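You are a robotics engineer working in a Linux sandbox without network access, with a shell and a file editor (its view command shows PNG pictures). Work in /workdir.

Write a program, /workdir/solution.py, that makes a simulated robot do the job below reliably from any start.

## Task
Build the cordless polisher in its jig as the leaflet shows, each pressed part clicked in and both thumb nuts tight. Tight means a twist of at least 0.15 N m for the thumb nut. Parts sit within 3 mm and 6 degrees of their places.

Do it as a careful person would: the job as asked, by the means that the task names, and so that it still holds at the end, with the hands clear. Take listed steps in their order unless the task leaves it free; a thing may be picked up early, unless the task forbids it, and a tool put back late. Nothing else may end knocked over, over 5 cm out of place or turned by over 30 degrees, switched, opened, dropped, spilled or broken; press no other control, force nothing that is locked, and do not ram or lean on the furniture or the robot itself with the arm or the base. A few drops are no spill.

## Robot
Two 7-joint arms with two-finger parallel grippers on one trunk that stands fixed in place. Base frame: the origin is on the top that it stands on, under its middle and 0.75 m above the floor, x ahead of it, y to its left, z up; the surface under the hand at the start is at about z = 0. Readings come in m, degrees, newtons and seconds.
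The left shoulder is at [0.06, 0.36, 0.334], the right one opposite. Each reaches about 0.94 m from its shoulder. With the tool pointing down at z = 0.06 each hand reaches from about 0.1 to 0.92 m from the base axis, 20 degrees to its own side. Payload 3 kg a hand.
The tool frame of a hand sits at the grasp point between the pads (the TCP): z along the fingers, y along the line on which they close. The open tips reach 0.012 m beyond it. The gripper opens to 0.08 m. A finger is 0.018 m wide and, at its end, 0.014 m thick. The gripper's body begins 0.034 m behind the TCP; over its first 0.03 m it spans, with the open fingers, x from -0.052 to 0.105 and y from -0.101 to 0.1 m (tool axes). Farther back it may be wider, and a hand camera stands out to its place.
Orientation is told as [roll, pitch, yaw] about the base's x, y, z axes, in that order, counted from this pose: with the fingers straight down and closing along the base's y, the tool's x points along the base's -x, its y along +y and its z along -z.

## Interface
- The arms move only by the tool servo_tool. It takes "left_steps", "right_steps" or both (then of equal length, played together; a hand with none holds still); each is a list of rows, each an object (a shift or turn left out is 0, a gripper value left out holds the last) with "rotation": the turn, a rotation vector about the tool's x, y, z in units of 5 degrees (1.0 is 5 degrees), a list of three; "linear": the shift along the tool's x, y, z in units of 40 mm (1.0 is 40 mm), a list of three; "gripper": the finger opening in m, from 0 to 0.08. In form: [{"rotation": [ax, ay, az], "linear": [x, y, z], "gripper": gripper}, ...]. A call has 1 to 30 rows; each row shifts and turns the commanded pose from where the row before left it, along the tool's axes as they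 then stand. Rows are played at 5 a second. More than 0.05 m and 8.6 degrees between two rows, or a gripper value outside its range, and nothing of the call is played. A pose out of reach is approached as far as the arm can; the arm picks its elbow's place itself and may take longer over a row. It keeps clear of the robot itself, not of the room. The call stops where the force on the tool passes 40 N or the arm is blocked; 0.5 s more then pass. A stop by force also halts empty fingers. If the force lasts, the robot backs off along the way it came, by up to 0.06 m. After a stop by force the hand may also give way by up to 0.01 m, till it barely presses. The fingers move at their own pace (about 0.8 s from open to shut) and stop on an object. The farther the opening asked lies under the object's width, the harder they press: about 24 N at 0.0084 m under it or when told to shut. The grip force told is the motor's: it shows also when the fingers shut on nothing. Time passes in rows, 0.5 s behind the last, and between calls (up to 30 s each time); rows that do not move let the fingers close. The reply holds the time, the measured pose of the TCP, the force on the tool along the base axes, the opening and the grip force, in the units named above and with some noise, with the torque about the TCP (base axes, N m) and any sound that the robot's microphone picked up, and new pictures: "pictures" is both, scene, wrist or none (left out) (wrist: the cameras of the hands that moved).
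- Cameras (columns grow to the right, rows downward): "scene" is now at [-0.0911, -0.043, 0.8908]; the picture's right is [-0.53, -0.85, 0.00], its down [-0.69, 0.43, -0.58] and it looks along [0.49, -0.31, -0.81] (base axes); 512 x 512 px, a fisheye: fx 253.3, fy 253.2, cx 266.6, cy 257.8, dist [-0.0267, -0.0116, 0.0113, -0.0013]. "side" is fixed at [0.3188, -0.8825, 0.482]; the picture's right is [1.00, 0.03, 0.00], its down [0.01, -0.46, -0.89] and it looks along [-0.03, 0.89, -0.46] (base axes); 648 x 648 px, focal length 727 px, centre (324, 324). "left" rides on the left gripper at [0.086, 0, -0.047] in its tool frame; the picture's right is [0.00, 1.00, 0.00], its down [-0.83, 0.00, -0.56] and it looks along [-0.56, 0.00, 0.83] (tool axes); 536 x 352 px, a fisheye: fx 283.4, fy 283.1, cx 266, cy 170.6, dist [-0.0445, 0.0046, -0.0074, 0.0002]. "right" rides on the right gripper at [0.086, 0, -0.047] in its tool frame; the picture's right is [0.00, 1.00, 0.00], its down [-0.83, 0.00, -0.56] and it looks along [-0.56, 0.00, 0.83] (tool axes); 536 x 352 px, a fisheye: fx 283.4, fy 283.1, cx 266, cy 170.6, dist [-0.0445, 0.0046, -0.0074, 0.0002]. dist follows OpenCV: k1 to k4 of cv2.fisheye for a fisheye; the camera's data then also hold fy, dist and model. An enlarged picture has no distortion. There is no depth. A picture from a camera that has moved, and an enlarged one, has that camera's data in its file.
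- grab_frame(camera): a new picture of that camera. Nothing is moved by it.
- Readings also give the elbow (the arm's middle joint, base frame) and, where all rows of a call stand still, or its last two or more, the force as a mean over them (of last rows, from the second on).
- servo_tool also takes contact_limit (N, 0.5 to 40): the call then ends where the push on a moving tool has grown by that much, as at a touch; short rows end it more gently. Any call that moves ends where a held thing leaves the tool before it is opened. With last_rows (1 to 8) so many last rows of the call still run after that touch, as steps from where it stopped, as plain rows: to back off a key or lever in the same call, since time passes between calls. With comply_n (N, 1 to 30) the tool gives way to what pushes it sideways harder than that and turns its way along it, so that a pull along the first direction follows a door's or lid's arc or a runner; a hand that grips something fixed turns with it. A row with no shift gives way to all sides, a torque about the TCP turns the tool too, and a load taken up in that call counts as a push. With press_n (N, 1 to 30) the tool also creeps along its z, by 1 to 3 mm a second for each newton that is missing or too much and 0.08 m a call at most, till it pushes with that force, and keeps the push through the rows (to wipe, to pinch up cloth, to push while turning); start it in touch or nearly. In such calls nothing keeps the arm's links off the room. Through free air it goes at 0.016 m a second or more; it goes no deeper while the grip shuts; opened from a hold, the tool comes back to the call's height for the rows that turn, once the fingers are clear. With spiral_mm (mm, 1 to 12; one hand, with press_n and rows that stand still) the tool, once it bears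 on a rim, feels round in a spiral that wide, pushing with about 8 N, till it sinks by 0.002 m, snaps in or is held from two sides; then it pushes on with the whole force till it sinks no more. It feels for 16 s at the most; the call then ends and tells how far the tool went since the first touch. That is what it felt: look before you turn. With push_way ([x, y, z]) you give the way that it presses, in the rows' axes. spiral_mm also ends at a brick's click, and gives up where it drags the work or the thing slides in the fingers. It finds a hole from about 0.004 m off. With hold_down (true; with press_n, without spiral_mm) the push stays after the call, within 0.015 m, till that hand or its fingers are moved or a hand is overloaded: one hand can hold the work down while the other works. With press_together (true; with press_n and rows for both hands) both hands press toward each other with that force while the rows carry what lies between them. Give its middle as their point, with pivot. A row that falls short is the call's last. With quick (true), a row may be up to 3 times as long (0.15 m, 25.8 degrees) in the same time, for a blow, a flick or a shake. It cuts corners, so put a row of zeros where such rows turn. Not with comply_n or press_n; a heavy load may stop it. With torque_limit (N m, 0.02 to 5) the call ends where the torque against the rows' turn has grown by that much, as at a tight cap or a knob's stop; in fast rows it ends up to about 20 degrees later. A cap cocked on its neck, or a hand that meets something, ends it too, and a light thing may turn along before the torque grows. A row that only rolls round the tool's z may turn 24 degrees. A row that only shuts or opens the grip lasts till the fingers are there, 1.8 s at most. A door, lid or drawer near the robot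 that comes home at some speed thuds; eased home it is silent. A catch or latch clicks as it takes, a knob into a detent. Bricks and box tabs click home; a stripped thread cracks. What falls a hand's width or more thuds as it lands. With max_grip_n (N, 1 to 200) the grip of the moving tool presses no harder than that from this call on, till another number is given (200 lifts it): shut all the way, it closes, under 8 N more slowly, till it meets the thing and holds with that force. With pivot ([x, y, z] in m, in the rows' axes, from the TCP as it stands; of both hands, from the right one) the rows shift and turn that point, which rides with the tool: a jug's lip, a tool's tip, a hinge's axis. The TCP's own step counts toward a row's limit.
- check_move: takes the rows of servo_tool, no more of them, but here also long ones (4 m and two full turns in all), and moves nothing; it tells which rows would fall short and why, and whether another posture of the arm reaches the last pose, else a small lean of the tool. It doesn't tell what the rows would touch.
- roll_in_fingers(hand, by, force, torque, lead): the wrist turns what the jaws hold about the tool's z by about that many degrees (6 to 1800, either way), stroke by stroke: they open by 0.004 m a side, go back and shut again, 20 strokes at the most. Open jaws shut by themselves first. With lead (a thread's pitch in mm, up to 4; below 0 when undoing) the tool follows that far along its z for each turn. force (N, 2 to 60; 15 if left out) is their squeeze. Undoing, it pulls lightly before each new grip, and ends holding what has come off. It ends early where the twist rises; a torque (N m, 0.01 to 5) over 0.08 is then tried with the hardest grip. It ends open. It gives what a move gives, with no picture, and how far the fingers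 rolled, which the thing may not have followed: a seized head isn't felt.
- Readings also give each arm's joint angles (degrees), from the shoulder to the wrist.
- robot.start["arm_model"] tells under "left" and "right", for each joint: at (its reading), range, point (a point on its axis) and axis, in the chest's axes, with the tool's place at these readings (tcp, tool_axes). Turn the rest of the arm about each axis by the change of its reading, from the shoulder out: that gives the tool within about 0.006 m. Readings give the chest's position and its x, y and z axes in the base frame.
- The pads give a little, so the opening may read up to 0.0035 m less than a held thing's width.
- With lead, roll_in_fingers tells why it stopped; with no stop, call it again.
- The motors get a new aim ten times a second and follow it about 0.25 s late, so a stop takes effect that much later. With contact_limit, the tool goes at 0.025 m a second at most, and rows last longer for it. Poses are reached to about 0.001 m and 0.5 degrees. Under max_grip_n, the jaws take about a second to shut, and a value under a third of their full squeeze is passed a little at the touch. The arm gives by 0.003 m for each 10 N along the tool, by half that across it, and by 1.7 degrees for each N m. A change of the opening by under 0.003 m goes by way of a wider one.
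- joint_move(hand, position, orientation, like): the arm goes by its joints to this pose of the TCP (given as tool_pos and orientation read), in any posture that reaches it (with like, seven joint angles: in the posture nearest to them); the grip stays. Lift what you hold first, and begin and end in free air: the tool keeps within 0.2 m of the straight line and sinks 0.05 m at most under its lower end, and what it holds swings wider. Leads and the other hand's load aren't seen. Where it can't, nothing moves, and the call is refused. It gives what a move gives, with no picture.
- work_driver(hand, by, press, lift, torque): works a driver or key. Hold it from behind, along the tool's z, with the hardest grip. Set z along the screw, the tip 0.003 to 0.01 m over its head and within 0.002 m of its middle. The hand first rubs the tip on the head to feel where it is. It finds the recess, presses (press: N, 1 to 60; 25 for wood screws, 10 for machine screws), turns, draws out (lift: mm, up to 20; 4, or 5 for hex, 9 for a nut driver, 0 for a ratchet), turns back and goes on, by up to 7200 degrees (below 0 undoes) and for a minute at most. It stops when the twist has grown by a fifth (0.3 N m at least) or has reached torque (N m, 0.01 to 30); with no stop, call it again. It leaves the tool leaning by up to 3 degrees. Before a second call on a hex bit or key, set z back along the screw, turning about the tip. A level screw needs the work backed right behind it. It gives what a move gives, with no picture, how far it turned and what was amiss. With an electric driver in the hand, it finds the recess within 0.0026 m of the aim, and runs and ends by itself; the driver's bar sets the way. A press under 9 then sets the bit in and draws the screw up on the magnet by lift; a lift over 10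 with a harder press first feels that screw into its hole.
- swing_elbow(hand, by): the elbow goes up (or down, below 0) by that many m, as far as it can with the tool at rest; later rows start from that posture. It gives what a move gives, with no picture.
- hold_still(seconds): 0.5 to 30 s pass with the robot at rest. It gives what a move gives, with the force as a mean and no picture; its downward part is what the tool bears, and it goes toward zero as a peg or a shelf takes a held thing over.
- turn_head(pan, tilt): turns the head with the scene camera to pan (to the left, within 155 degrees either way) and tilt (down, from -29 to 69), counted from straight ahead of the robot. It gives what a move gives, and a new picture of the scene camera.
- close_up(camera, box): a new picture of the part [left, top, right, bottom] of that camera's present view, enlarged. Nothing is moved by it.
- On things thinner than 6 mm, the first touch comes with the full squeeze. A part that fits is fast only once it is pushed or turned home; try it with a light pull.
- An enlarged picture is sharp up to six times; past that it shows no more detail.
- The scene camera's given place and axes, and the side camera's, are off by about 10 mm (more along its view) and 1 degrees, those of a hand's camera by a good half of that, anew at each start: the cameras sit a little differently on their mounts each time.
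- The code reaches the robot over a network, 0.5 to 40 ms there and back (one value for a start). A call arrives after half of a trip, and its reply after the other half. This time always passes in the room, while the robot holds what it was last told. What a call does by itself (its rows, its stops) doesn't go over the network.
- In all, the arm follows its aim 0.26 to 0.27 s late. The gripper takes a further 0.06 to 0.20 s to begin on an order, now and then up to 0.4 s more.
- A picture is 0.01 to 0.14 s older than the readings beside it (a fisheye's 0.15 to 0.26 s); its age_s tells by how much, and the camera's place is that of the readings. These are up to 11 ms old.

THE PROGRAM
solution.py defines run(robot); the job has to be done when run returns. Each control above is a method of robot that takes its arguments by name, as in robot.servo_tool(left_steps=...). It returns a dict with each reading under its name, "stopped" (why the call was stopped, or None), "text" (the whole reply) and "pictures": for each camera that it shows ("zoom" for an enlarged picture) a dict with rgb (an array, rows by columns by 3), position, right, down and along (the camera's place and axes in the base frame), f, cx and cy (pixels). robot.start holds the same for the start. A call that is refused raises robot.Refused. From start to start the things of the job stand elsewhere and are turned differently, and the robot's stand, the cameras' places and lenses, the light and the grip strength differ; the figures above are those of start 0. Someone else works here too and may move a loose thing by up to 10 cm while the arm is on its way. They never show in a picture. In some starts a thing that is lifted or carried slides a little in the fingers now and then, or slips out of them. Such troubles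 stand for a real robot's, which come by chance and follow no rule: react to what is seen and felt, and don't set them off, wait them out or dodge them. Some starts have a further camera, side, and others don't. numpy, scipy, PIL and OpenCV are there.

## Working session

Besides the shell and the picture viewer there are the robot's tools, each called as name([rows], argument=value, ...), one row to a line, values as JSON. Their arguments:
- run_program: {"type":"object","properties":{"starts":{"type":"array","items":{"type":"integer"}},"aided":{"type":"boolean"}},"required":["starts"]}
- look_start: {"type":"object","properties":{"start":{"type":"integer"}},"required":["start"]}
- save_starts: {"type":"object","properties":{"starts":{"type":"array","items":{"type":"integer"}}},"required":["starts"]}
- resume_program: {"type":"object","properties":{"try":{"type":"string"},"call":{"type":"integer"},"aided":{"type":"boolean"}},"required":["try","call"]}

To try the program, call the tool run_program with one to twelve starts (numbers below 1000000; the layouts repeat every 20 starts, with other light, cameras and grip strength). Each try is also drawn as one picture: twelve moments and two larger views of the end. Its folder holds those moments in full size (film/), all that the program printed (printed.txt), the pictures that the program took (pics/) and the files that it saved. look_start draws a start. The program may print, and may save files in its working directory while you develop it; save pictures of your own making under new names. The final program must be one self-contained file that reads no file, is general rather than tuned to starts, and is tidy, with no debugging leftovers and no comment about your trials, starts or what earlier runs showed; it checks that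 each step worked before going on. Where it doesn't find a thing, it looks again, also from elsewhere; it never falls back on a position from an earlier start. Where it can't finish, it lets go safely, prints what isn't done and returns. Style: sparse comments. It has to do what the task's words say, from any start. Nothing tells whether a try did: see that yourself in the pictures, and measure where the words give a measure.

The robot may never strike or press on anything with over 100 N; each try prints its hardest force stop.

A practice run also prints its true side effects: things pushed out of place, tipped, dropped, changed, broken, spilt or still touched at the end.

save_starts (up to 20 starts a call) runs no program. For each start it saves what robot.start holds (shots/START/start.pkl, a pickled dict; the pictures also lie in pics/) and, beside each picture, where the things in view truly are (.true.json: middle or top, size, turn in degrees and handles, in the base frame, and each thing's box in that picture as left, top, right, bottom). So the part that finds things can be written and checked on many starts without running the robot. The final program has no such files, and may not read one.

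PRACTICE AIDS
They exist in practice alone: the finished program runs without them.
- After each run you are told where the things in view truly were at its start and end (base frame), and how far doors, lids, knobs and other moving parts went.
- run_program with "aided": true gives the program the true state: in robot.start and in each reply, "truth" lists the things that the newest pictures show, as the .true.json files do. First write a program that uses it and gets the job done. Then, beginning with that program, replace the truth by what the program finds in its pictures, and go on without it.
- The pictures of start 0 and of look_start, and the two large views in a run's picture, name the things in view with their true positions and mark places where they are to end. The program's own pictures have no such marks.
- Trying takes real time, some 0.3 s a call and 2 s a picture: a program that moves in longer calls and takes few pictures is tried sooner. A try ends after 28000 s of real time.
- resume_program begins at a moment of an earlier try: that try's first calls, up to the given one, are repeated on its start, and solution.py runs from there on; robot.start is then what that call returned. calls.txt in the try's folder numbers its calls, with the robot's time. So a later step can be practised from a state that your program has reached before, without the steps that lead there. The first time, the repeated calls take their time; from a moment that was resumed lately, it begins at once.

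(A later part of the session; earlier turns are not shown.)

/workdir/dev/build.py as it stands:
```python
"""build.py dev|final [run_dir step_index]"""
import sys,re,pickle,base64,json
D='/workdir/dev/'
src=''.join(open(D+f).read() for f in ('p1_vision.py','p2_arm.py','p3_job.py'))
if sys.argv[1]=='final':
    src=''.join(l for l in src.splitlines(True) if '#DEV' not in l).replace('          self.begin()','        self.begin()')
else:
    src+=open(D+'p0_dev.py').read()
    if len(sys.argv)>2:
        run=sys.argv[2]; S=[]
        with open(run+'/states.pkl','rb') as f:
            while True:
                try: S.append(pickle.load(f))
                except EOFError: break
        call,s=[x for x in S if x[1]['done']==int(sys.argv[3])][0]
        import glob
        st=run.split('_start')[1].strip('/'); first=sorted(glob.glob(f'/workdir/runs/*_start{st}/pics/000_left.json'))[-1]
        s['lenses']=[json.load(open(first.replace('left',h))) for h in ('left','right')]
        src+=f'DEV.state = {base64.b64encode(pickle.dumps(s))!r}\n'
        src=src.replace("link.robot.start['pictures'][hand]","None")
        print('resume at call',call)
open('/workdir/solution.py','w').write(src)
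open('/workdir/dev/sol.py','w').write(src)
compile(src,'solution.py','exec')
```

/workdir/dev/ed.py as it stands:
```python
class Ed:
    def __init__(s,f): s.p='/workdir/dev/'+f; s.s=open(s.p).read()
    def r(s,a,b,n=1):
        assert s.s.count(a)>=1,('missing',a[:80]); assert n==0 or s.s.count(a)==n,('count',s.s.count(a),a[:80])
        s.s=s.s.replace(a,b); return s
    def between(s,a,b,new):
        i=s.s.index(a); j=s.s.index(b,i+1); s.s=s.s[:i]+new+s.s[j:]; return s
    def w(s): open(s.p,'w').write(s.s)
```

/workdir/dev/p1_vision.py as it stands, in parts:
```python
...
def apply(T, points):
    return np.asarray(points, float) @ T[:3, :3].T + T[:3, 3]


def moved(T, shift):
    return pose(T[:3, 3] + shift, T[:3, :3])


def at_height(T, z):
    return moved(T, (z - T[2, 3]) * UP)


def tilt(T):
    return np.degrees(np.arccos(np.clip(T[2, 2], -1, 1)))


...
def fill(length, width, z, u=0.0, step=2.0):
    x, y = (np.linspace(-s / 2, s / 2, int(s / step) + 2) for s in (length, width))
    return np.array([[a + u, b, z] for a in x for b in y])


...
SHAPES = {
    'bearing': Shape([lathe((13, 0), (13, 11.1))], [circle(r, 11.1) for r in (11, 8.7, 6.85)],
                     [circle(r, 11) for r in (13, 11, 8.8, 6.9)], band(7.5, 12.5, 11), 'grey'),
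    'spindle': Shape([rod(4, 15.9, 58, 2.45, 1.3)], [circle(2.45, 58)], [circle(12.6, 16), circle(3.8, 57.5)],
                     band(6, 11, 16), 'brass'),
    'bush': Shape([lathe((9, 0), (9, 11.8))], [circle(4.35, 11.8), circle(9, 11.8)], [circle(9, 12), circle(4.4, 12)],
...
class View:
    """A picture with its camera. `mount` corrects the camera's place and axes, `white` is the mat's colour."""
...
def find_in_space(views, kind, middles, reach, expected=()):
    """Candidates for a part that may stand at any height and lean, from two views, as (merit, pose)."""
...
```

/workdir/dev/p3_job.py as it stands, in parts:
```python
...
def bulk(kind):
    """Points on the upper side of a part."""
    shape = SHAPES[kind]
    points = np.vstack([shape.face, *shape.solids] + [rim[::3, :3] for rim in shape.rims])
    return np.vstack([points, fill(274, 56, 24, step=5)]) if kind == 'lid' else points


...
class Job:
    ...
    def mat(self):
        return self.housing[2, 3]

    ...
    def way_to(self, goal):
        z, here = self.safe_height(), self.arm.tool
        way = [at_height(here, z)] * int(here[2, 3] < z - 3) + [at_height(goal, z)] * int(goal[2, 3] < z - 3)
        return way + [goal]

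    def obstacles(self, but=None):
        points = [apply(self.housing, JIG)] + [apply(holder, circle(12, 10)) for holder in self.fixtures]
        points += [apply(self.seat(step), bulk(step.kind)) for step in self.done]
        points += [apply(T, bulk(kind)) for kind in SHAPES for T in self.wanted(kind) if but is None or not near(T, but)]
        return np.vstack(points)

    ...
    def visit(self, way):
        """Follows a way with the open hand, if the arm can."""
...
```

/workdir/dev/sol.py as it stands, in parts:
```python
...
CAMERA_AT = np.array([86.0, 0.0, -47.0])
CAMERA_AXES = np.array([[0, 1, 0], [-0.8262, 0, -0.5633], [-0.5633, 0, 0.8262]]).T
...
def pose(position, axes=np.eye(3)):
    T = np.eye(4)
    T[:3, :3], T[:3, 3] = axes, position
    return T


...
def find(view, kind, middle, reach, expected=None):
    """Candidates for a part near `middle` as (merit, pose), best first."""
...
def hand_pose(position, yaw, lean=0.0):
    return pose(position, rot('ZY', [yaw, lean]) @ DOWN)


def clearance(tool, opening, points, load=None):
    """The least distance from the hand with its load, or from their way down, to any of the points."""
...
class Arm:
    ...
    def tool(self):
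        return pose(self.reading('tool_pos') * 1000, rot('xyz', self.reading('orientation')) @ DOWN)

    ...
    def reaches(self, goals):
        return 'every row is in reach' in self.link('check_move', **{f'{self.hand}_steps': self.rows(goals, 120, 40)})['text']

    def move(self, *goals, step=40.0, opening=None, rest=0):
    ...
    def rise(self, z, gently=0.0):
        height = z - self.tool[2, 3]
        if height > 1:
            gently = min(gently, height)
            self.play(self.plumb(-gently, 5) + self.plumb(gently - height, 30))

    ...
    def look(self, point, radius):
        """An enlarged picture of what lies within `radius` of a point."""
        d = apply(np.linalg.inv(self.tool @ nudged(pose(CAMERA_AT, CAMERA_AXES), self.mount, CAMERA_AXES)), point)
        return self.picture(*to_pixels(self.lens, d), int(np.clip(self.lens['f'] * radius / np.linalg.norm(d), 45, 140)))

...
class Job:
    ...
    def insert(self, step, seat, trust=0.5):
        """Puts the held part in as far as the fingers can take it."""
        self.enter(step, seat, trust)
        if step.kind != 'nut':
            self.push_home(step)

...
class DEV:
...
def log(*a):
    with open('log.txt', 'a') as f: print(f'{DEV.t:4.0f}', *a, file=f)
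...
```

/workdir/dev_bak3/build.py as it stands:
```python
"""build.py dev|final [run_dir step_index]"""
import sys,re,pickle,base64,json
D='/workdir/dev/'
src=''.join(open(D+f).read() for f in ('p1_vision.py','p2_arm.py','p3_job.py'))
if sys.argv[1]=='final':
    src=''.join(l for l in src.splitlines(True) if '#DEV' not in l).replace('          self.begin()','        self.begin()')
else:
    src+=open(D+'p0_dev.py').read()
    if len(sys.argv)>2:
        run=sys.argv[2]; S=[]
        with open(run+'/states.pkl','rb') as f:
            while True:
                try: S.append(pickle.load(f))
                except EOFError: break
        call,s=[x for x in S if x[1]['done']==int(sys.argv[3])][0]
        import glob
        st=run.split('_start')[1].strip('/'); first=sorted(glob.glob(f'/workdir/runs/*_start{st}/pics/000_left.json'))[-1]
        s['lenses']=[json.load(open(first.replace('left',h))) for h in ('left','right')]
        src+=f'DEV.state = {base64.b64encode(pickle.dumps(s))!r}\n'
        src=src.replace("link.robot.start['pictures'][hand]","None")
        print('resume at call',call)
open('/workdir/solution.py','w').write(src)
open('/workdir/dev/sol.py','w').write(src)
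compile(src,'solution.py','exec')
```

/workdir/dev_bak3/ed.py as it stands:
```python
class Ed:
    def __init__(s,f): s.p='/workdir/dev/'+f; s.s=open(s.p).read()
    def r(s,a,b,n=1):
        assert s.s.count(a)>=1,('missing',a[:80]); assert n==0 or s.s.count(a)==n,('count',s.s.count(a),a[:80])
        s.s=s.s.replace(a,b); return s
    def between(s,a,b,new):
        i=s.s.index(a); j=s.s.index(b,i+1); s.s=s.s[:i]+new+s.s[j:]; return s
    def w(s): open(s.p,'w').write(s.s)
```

View /tmp/m.png

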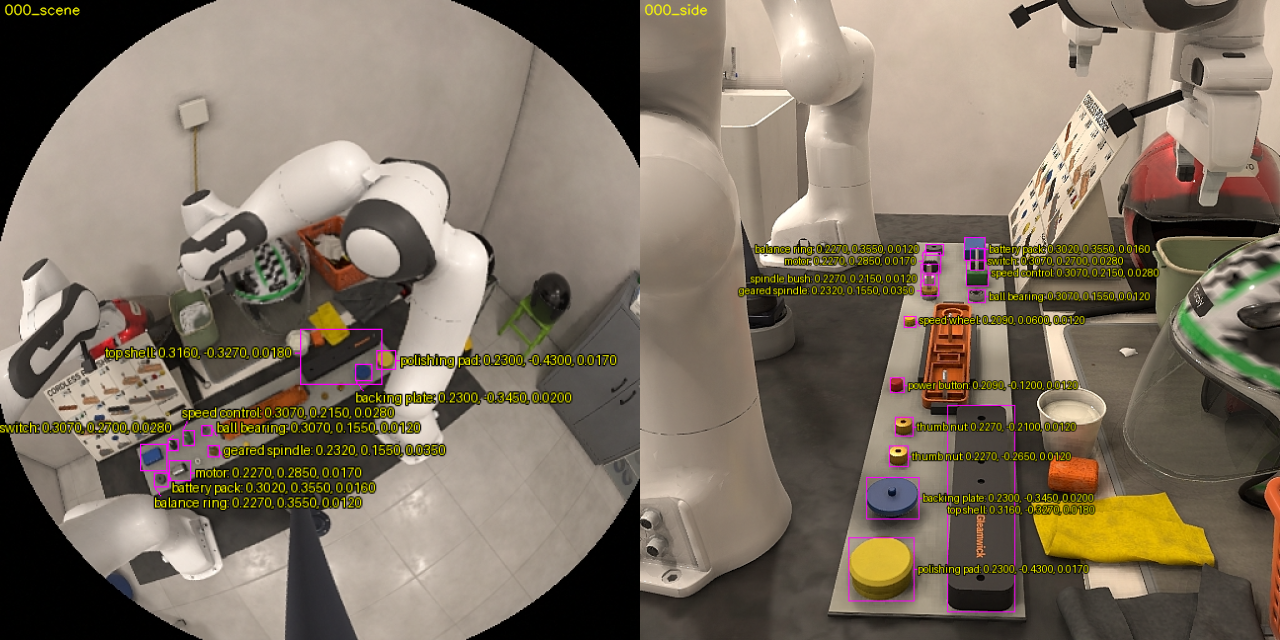

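```bash
cd /workdir; cp -r dev dev_bak4; cd dev; python - <<'E'
from ed import Ed
e=Ed('p3_job.py')
e.between("    def carry(self, step, goal):","    # -------------------------------------------------------- finding things",'''    def outreach(self, tool):
        """How far the hand's body stands out beyond the housing's axis, away from the robot."""
        return apply(tool, [[105, 0, -40], [0, 101, -40], [0, -101, -40]])[:, 0].max() - self.housing[0, 3]

    def beyond(self, edge):
        """Stands in for whatever is on the bench past the mat."""
        return apply(self.housing, fill(1200, 120, 95, step=12) - [0, (edge + 60) * np.sign(self.housing[1, 0]), 0])

    def carry(self, step, goal):
        """Takes the held part to a pose of the hand, clear of all things but no higher than need be."""
        arm, load = self.arm, apply(self.held, np.vstack([bulk(step.kind), np.zeros(3)]))
        points = np.vstack([self.obstacles(), self.beyond(max(MAT_EDGE, self.outreach(arm.tool) + 10))])

        def lowest(T):
            about = points[np.hypot(*(points - T[:3, 3])[:, :2].T) < 150]
            heights = self.mat + 14 + load[:, 2].max() + np.arange(0, 190, 3)
            return heights[bisect(heights[:-1], 9, key=lambda z: clearance(at_height(T, z), step.width, about, load))]

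        def route(v):
            ends = [arm.tool, at_height(goal, arm.tool[2, 3])]
            across = self.housing[:3, 1]
            lane = [moved(T, across * (v - across @ (T - self.housing)[:3, 3])) for T in ends if v is not None]
            path = arm.path(lane + ends[1:], 20)
            heights = [lowest(T) for T in path]
            heights[-1] = max(heights[-1], goal[2, 3])
            return [at_height(T, max(heights[max(i - 1, 0):i + 2])) for i, T in enumerate(path)] + [goal]

        def exposure(way):
            places = np.array([T[:3, 3] for T in [arm.tool] + way])
            return np.linalg.norm(np.diff(places, axis=0), axis=1) @ (places[1:, 2] - self.mat - load[:, 2].max()) ** 2
        direct = route(None)
        lanes = [] if step.kind == 'lid' else [route(v) for v in range(-80, 81, 20)]
        way = next(way for way in sorted(lanes + [direct], key=exposure) if way is direct or arm.reaches(way[1::2] + [goal]))
        log('   carry', np.array([T[2, 3] - self.mat - load[:, 2].max() for T in way]).round().astype(int).tolist(), 'x', np.array([T[0, 3] for T in way])[[0, len(way) // 2, -1]].round(), '%.2f' % (exposure(way) / exposure(direct)))  #DEV
        arm.rise(way[0][2, 3], gently=15)
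        arm.move(*way[1:], step=24, rest=1)

''')
e.r("HOVER = 85.0\n","HOVER, MAT_EDGE = 85.0, 112.0\n")
e.r("""            outreach = apply(tool, [[105, 0, -40], [0, 101, -40], [0, -101, -40]])[:, 0].max() - self.housing[0, 3]
            if room > 0.8 and -105 < twist < 195:
                cost = max(0, 7 - room) + abs(lean) / 4 + abs(twist - 50) / 50 + (14 - spare) / 3 + max(0, outreach - 110) / 20
""","""            if room > 0.8 and -105 < twist < 195:
                cost = max(0, 7 - room) + abs(lean) / 4 + abs(twist - 50) / 50 + (14 - spare) / 3
                cost += max(0, self.outreach(tool) - MAT_EDGE) / 20
""")
e.w()
e=Ed('p1_vision.py')
e.r("import time\n","import time\nfrom bisect import bisect\n").w()
E
python --version; grep -n "TROUBLE\|hunt \|STOP" ../runs/030_start41/log.txt | cut -c1-170 | sed -n 1,40p
```

```text
Python 3.13.15
49: 231    STOP servo_tool stopped in row 10 (right hand): the held thing left the tool; the commanded pose is now the measured one
50: 231 TROUBLE stopped in row 10 (right hand): the held thing left the tool; the commanded pose is now the measured one
51: 237    hunt 0.6 [232.19 153.51   8.18] 0.64 tilt 19.1 TRUE-off [21.46 17.86  0.24] yaw -54.0 tilt 90
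52: 237    hunt 0.54 [251.95 169.46   9.84] 2.37 tilt 27.8 TRUE-off [ 1.25  2.62 -1.06] yaw -54.0 tilt 90
53: 237    hunt 0.51 [253.95 143.61  31.84] 0.73 tilt 7.2 TRUE-off [  0.37  26.68 -23.69] yaw -54.0 tilt 90
54: 253    hunt 0.48 [250.64 170.43   9.7 ] 6.58 tilt 30.3 TRUE-off [ 1.7   0.9  -0.79] yaw -54.0 tilt 90
55: 253    hunt 0.45 [255.83 172.73   9.37] -2.42 tilt 25.8 TRUE-off [ 0.58 -0.57 -0.69] yaw -54.0 tilt 90
56: 253    hunt 0.42 [249.52 155.22  23.85] -0.28 tilt 13.8 TRUE-off [  6.42  15.84 -15.58] yaw -54.0 tilt 90
57: 274    hunt 0.45 [252.37 143.32  31.46] 0.00 tilt 0.0 TRUE-off [  2.63  26.68 -23.36] yaw -54.0 tilt 90
58: 274    hunt 0.44 [257.24 141.75  35.12] 0.04 tilt 4.0 TRUE-off [ -2.63  28.38 -27.01] yaw -54.0 tilt 90
59: 274    hunt 0.42 [235.91 151.    10.97] -1.54 tilt 18.3 TRUE-off [19.73 20.73 -2.57] yaw -54.0 tilt 90
60: 293    STOP servo_tool stopped in row 6 (right hand): the force on the tool passed its limit at 40 N (the readings are from after the stop); the commanded pose is now
61: 293 TROUBLE visit stopped in row 6 (right hand): the force on the tool passed its limit at 40 N (the readings are from after the stop); the commanded pose is now the 
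63: 300    STOP servo_tool stopped in row 2 (right hand): the force on the tool passed its limit at 51 N (the readings are from after the stop); the commanded pose is now
64: 300 TROUBLE visit stopped in row 2 (right hand): the force on the tool passed its limit at 51 N (the readings are from after the stop); the commanded pose is now the 
66: 306    STOP servo_tool stopped in row 2 (right hand): the force on the tool passed its limit at 45 N (the readings are from after the stop); the commanded pose is now
67: 306 TROUBLE visit stopped in row 2 (right hand): the force on the tool passed its limit at 45 N (the readings are from after the stop); the commanded pose is now the 
68: 316    hunt 0.26 [430.53 266.24  11.21] -1.78 tilt 29.6 TRUE-off [-173.28  -94.38   -2.34] yaw -54.0 tilt 90
69: 316    hunt 0.25 [430.68 262.15  12.68] -1.63 tilt 27.3 TRUE-off [-173.68  -90.33   -3.93] yaw -54.0 tilt 90
70: 316    hunt 0.23 [438.36 269.27   1.37] -1.79 tilt 19.4 TRUE-off [-182.86  -97.38    7.07] yaw -54.0 tilt 90
71: 334    hunt 0.5 [ 65.96 266.55   5.42] -1.73 tilt 18.4 TRUE-off [188.81 -98.39   2.98] yaw -54.0 tilt 90
72: 334    hunt 0.49 [ 68.47 273.35   3.05] 1.76 tilt 18.4 TRUE-off [ 186.28 -105.2     5.35] yaw -54.0 tilt 90
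73: 334    hunt 0.45 [ 53.54 275.26   0.71] 0.95 tilt 11.5 TRUE-off [ 202.59 -105.58    7.51] yaw -54.0 tilt 90
74: 354    hunt 0.53 [481.02 107.62  -2.29] -3.89 tilt 33.2 TRUE-off [-224.03   64.92   11.36] yaw -54.0 tilt 90
75: 354    hunt 0.41 [483.14 102.36  -3.9 ] 0.00 tilt 0.0 TRUE-off [-228.14   67.64   12.  ] yaw -54.0 tilt 90
76: 354    hunt 0.33 [451.3   92.05  24.7 ] -1.32 tilt 45.0 TRUE-off [-192.13   78.1   -14.87] yaw -54.0 tilt 90
77: 401    hunt 0.4 [  54.58 -272.73   -4.65] -1.92 tilt 20.7 TRUE-off [200.19 444.8   13.13] yaw -54.0 tilt 90
78: 401    hunt 0.38 [  46.71 -283.03   -3.25] 0.00 tilt 0.0 TRUE-off [208.29 453.03  11.35] yaw -54.0 tilt 90
79: 401    hunt 0.37 [  38.73 -311.44   -5.23] 1.68 tilt 18.9 TRUE-off [215.67 483.26  13.65] yaw -54.0 tilt 90
80: 420    hunt 0.42 [  47.7  -280.23   -3.92] 0.00 tilt 0.0 TRUE-off [207.3  450.23  12.02] yaw -54.0 tilt 90
81: 420    hunt 0.42 [  63.96 -259.19    7.73] 1.79 tilt 19.0 TRUE-off [190.76 431.08   0.69] yaw -54.0 tilt 90
82: 420    hunt 0.38 [  65.94 -265.89    5.79] -1.83 tilt 19.2 TRUE-off [189.23 437.82   2.64] yaw -54.0 tilt 90
83: 474    hunt 0.32 [ 271.9  -165.27   19.81] 0.10 tilt 19.9 TRUE-off [-15.25 336.41 -11.36] yaw -54.0 tilt 90
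84: 474    hunt 0.27 [ 238.47 -118.73   22.04] -1.32 tilt 12.4 TRUE-off [ 15.35 288.29 -13.8 ] yaw -54.0 tilt 90
85: 474    hunt 0.27 [ 264.37 -166.41   24.42] 1.05 tilt 13.2 TRUE-off [ -8.06 336.08 -16.16] yaw -54.0 tilt 90
86: 489    hunt 0.2 [239.15 -82.56  32.71] -2.28 tilt 29.6 TRUE-off [ 16.25 249.68 -23.84] yaw -54.0 tilt 90
87: 489    hunt 0.19 [325.14  10.47   1.92] -1.05 tilt 24.6 TRUE-off [-67.7  159.75   6.72] yaw -54.0 tilt 90
88: 489    hunt 0.19 [324.98 -25.39   1.77] -0.53 tilt 24.7 TRUE-off [-67.52 195.62   6.87] yaw -54.0 tilt 90
89: 503    hunt 0.31 [237.52  74.57  19.67] 1.90 tilt 19.9 TRUE-off [ 17.4   97.44 -11.22] yaw -54.0 tilt 90
90: 503    hunt 0.3 [237.71  69.69  18.64] 0.00 tilt 0.0 TRUE-off [ 17.29 100.31 -10.54] yaw -54.0 tilt 90
```

```bash
cd /workdir/dev; python - <<'E'
from ed import Ed
e=Ed('p3_job.py')
e.r("""        axes = hand_pose(target, yaw, lean)[:3, :3]
        way = self.way_to(pose(target - axes @ (CAMERA_AT + 185 * CAMERA_AXES[:, 2]), axes))
        return self.arm.look(target, radius) if self.visit(way) else None
""","""        axes = hand_pose(target, yaw, lean)[:3, :3]
        goal = pose(target - axes @ (CAMERA_AT + 185 * CAMERA_AXES[:, 2]), axes)
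        if self.housing is not None:
            goal[0, 3] = max(goal[0, 3], self.housing[0, 3] - 80) - max(0, self.outreach(goal) - MAT_EDGE - 45)
        return self.arm.look(target, radius) if self.visit(self.way_to(goal)) else None
""")
e.r("""        return apply(tool, [[105, 0, -40], [0, 101, -40], [0, -101, -40]])[:, 0].max() - self.housing[0, 3]
""","""        body = apply(tool, [[105, 0, -40], [0, 101, -40], [0, -101, -40]])[:, 0].max()
        return max(body, apply(tool, [0, 0, -200])[0] + 30) - self.housing[0, 3]
""")
e.r("""        return [(kind, merit, T) for kind in kinds for merit, T in find(view, kind, middle, 0.7 * origin[2])]
""","""        return [(kind, merit, T) for kind in kinds for merit, T in find(view, kind, middle, 0.7 * origin[2])
                if -175 < T[0, 3] - self.housing[0, 3] < MAT_EDGE + 10]
""")
e.r("(0, 75, -60)","(0, 75, -50)")
e.w()
E
python build.py dev
```

```text
(no output)
```

```bash
cd /workdir/dev; cat > /tmp/t_old.py <<'E'
import sys; sys.path.insert(0,'/workdir/dev_bak4')
from p1_vision import *
import pickle,time
np.set_printoptions(suppress=True,precision=1,linewidth=200)
def mk(r): return View(dict(r['lens'],rgb=cv2.imdecode(r['jpg'],1)),r['tcp'],r['mount'],r['white'])
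G=pickle.load(open('/workdir/dev/drops.pkl','rb'))
for i,g in enumerate(G):
    k=g['kind']; V=[mk(r) for r in g['recs'][:2]]; c=g['c']; t0=time.time()
    F=find_in_space(V,k,[np.r_[c[:2]+[10,-15],6+z] for z in (0,13,37)],55)
    h=max(s[:,2].max() for s in SHAPES[k].solids)
    print(i,k,g['t']['tilt'],[(round(m,2),round(float(np.linalg.norm(apply(T,[5*(k=='motor'),0,h/2])-c))),round(tilt(T))) for m,T in F[:2]],'%.1fs'%(time.time()-t0),flush=True)
E
nohup python /tmp/t_old.py > /tmp/t_old.txt 2>&1 &
```

```text
(no output)
```

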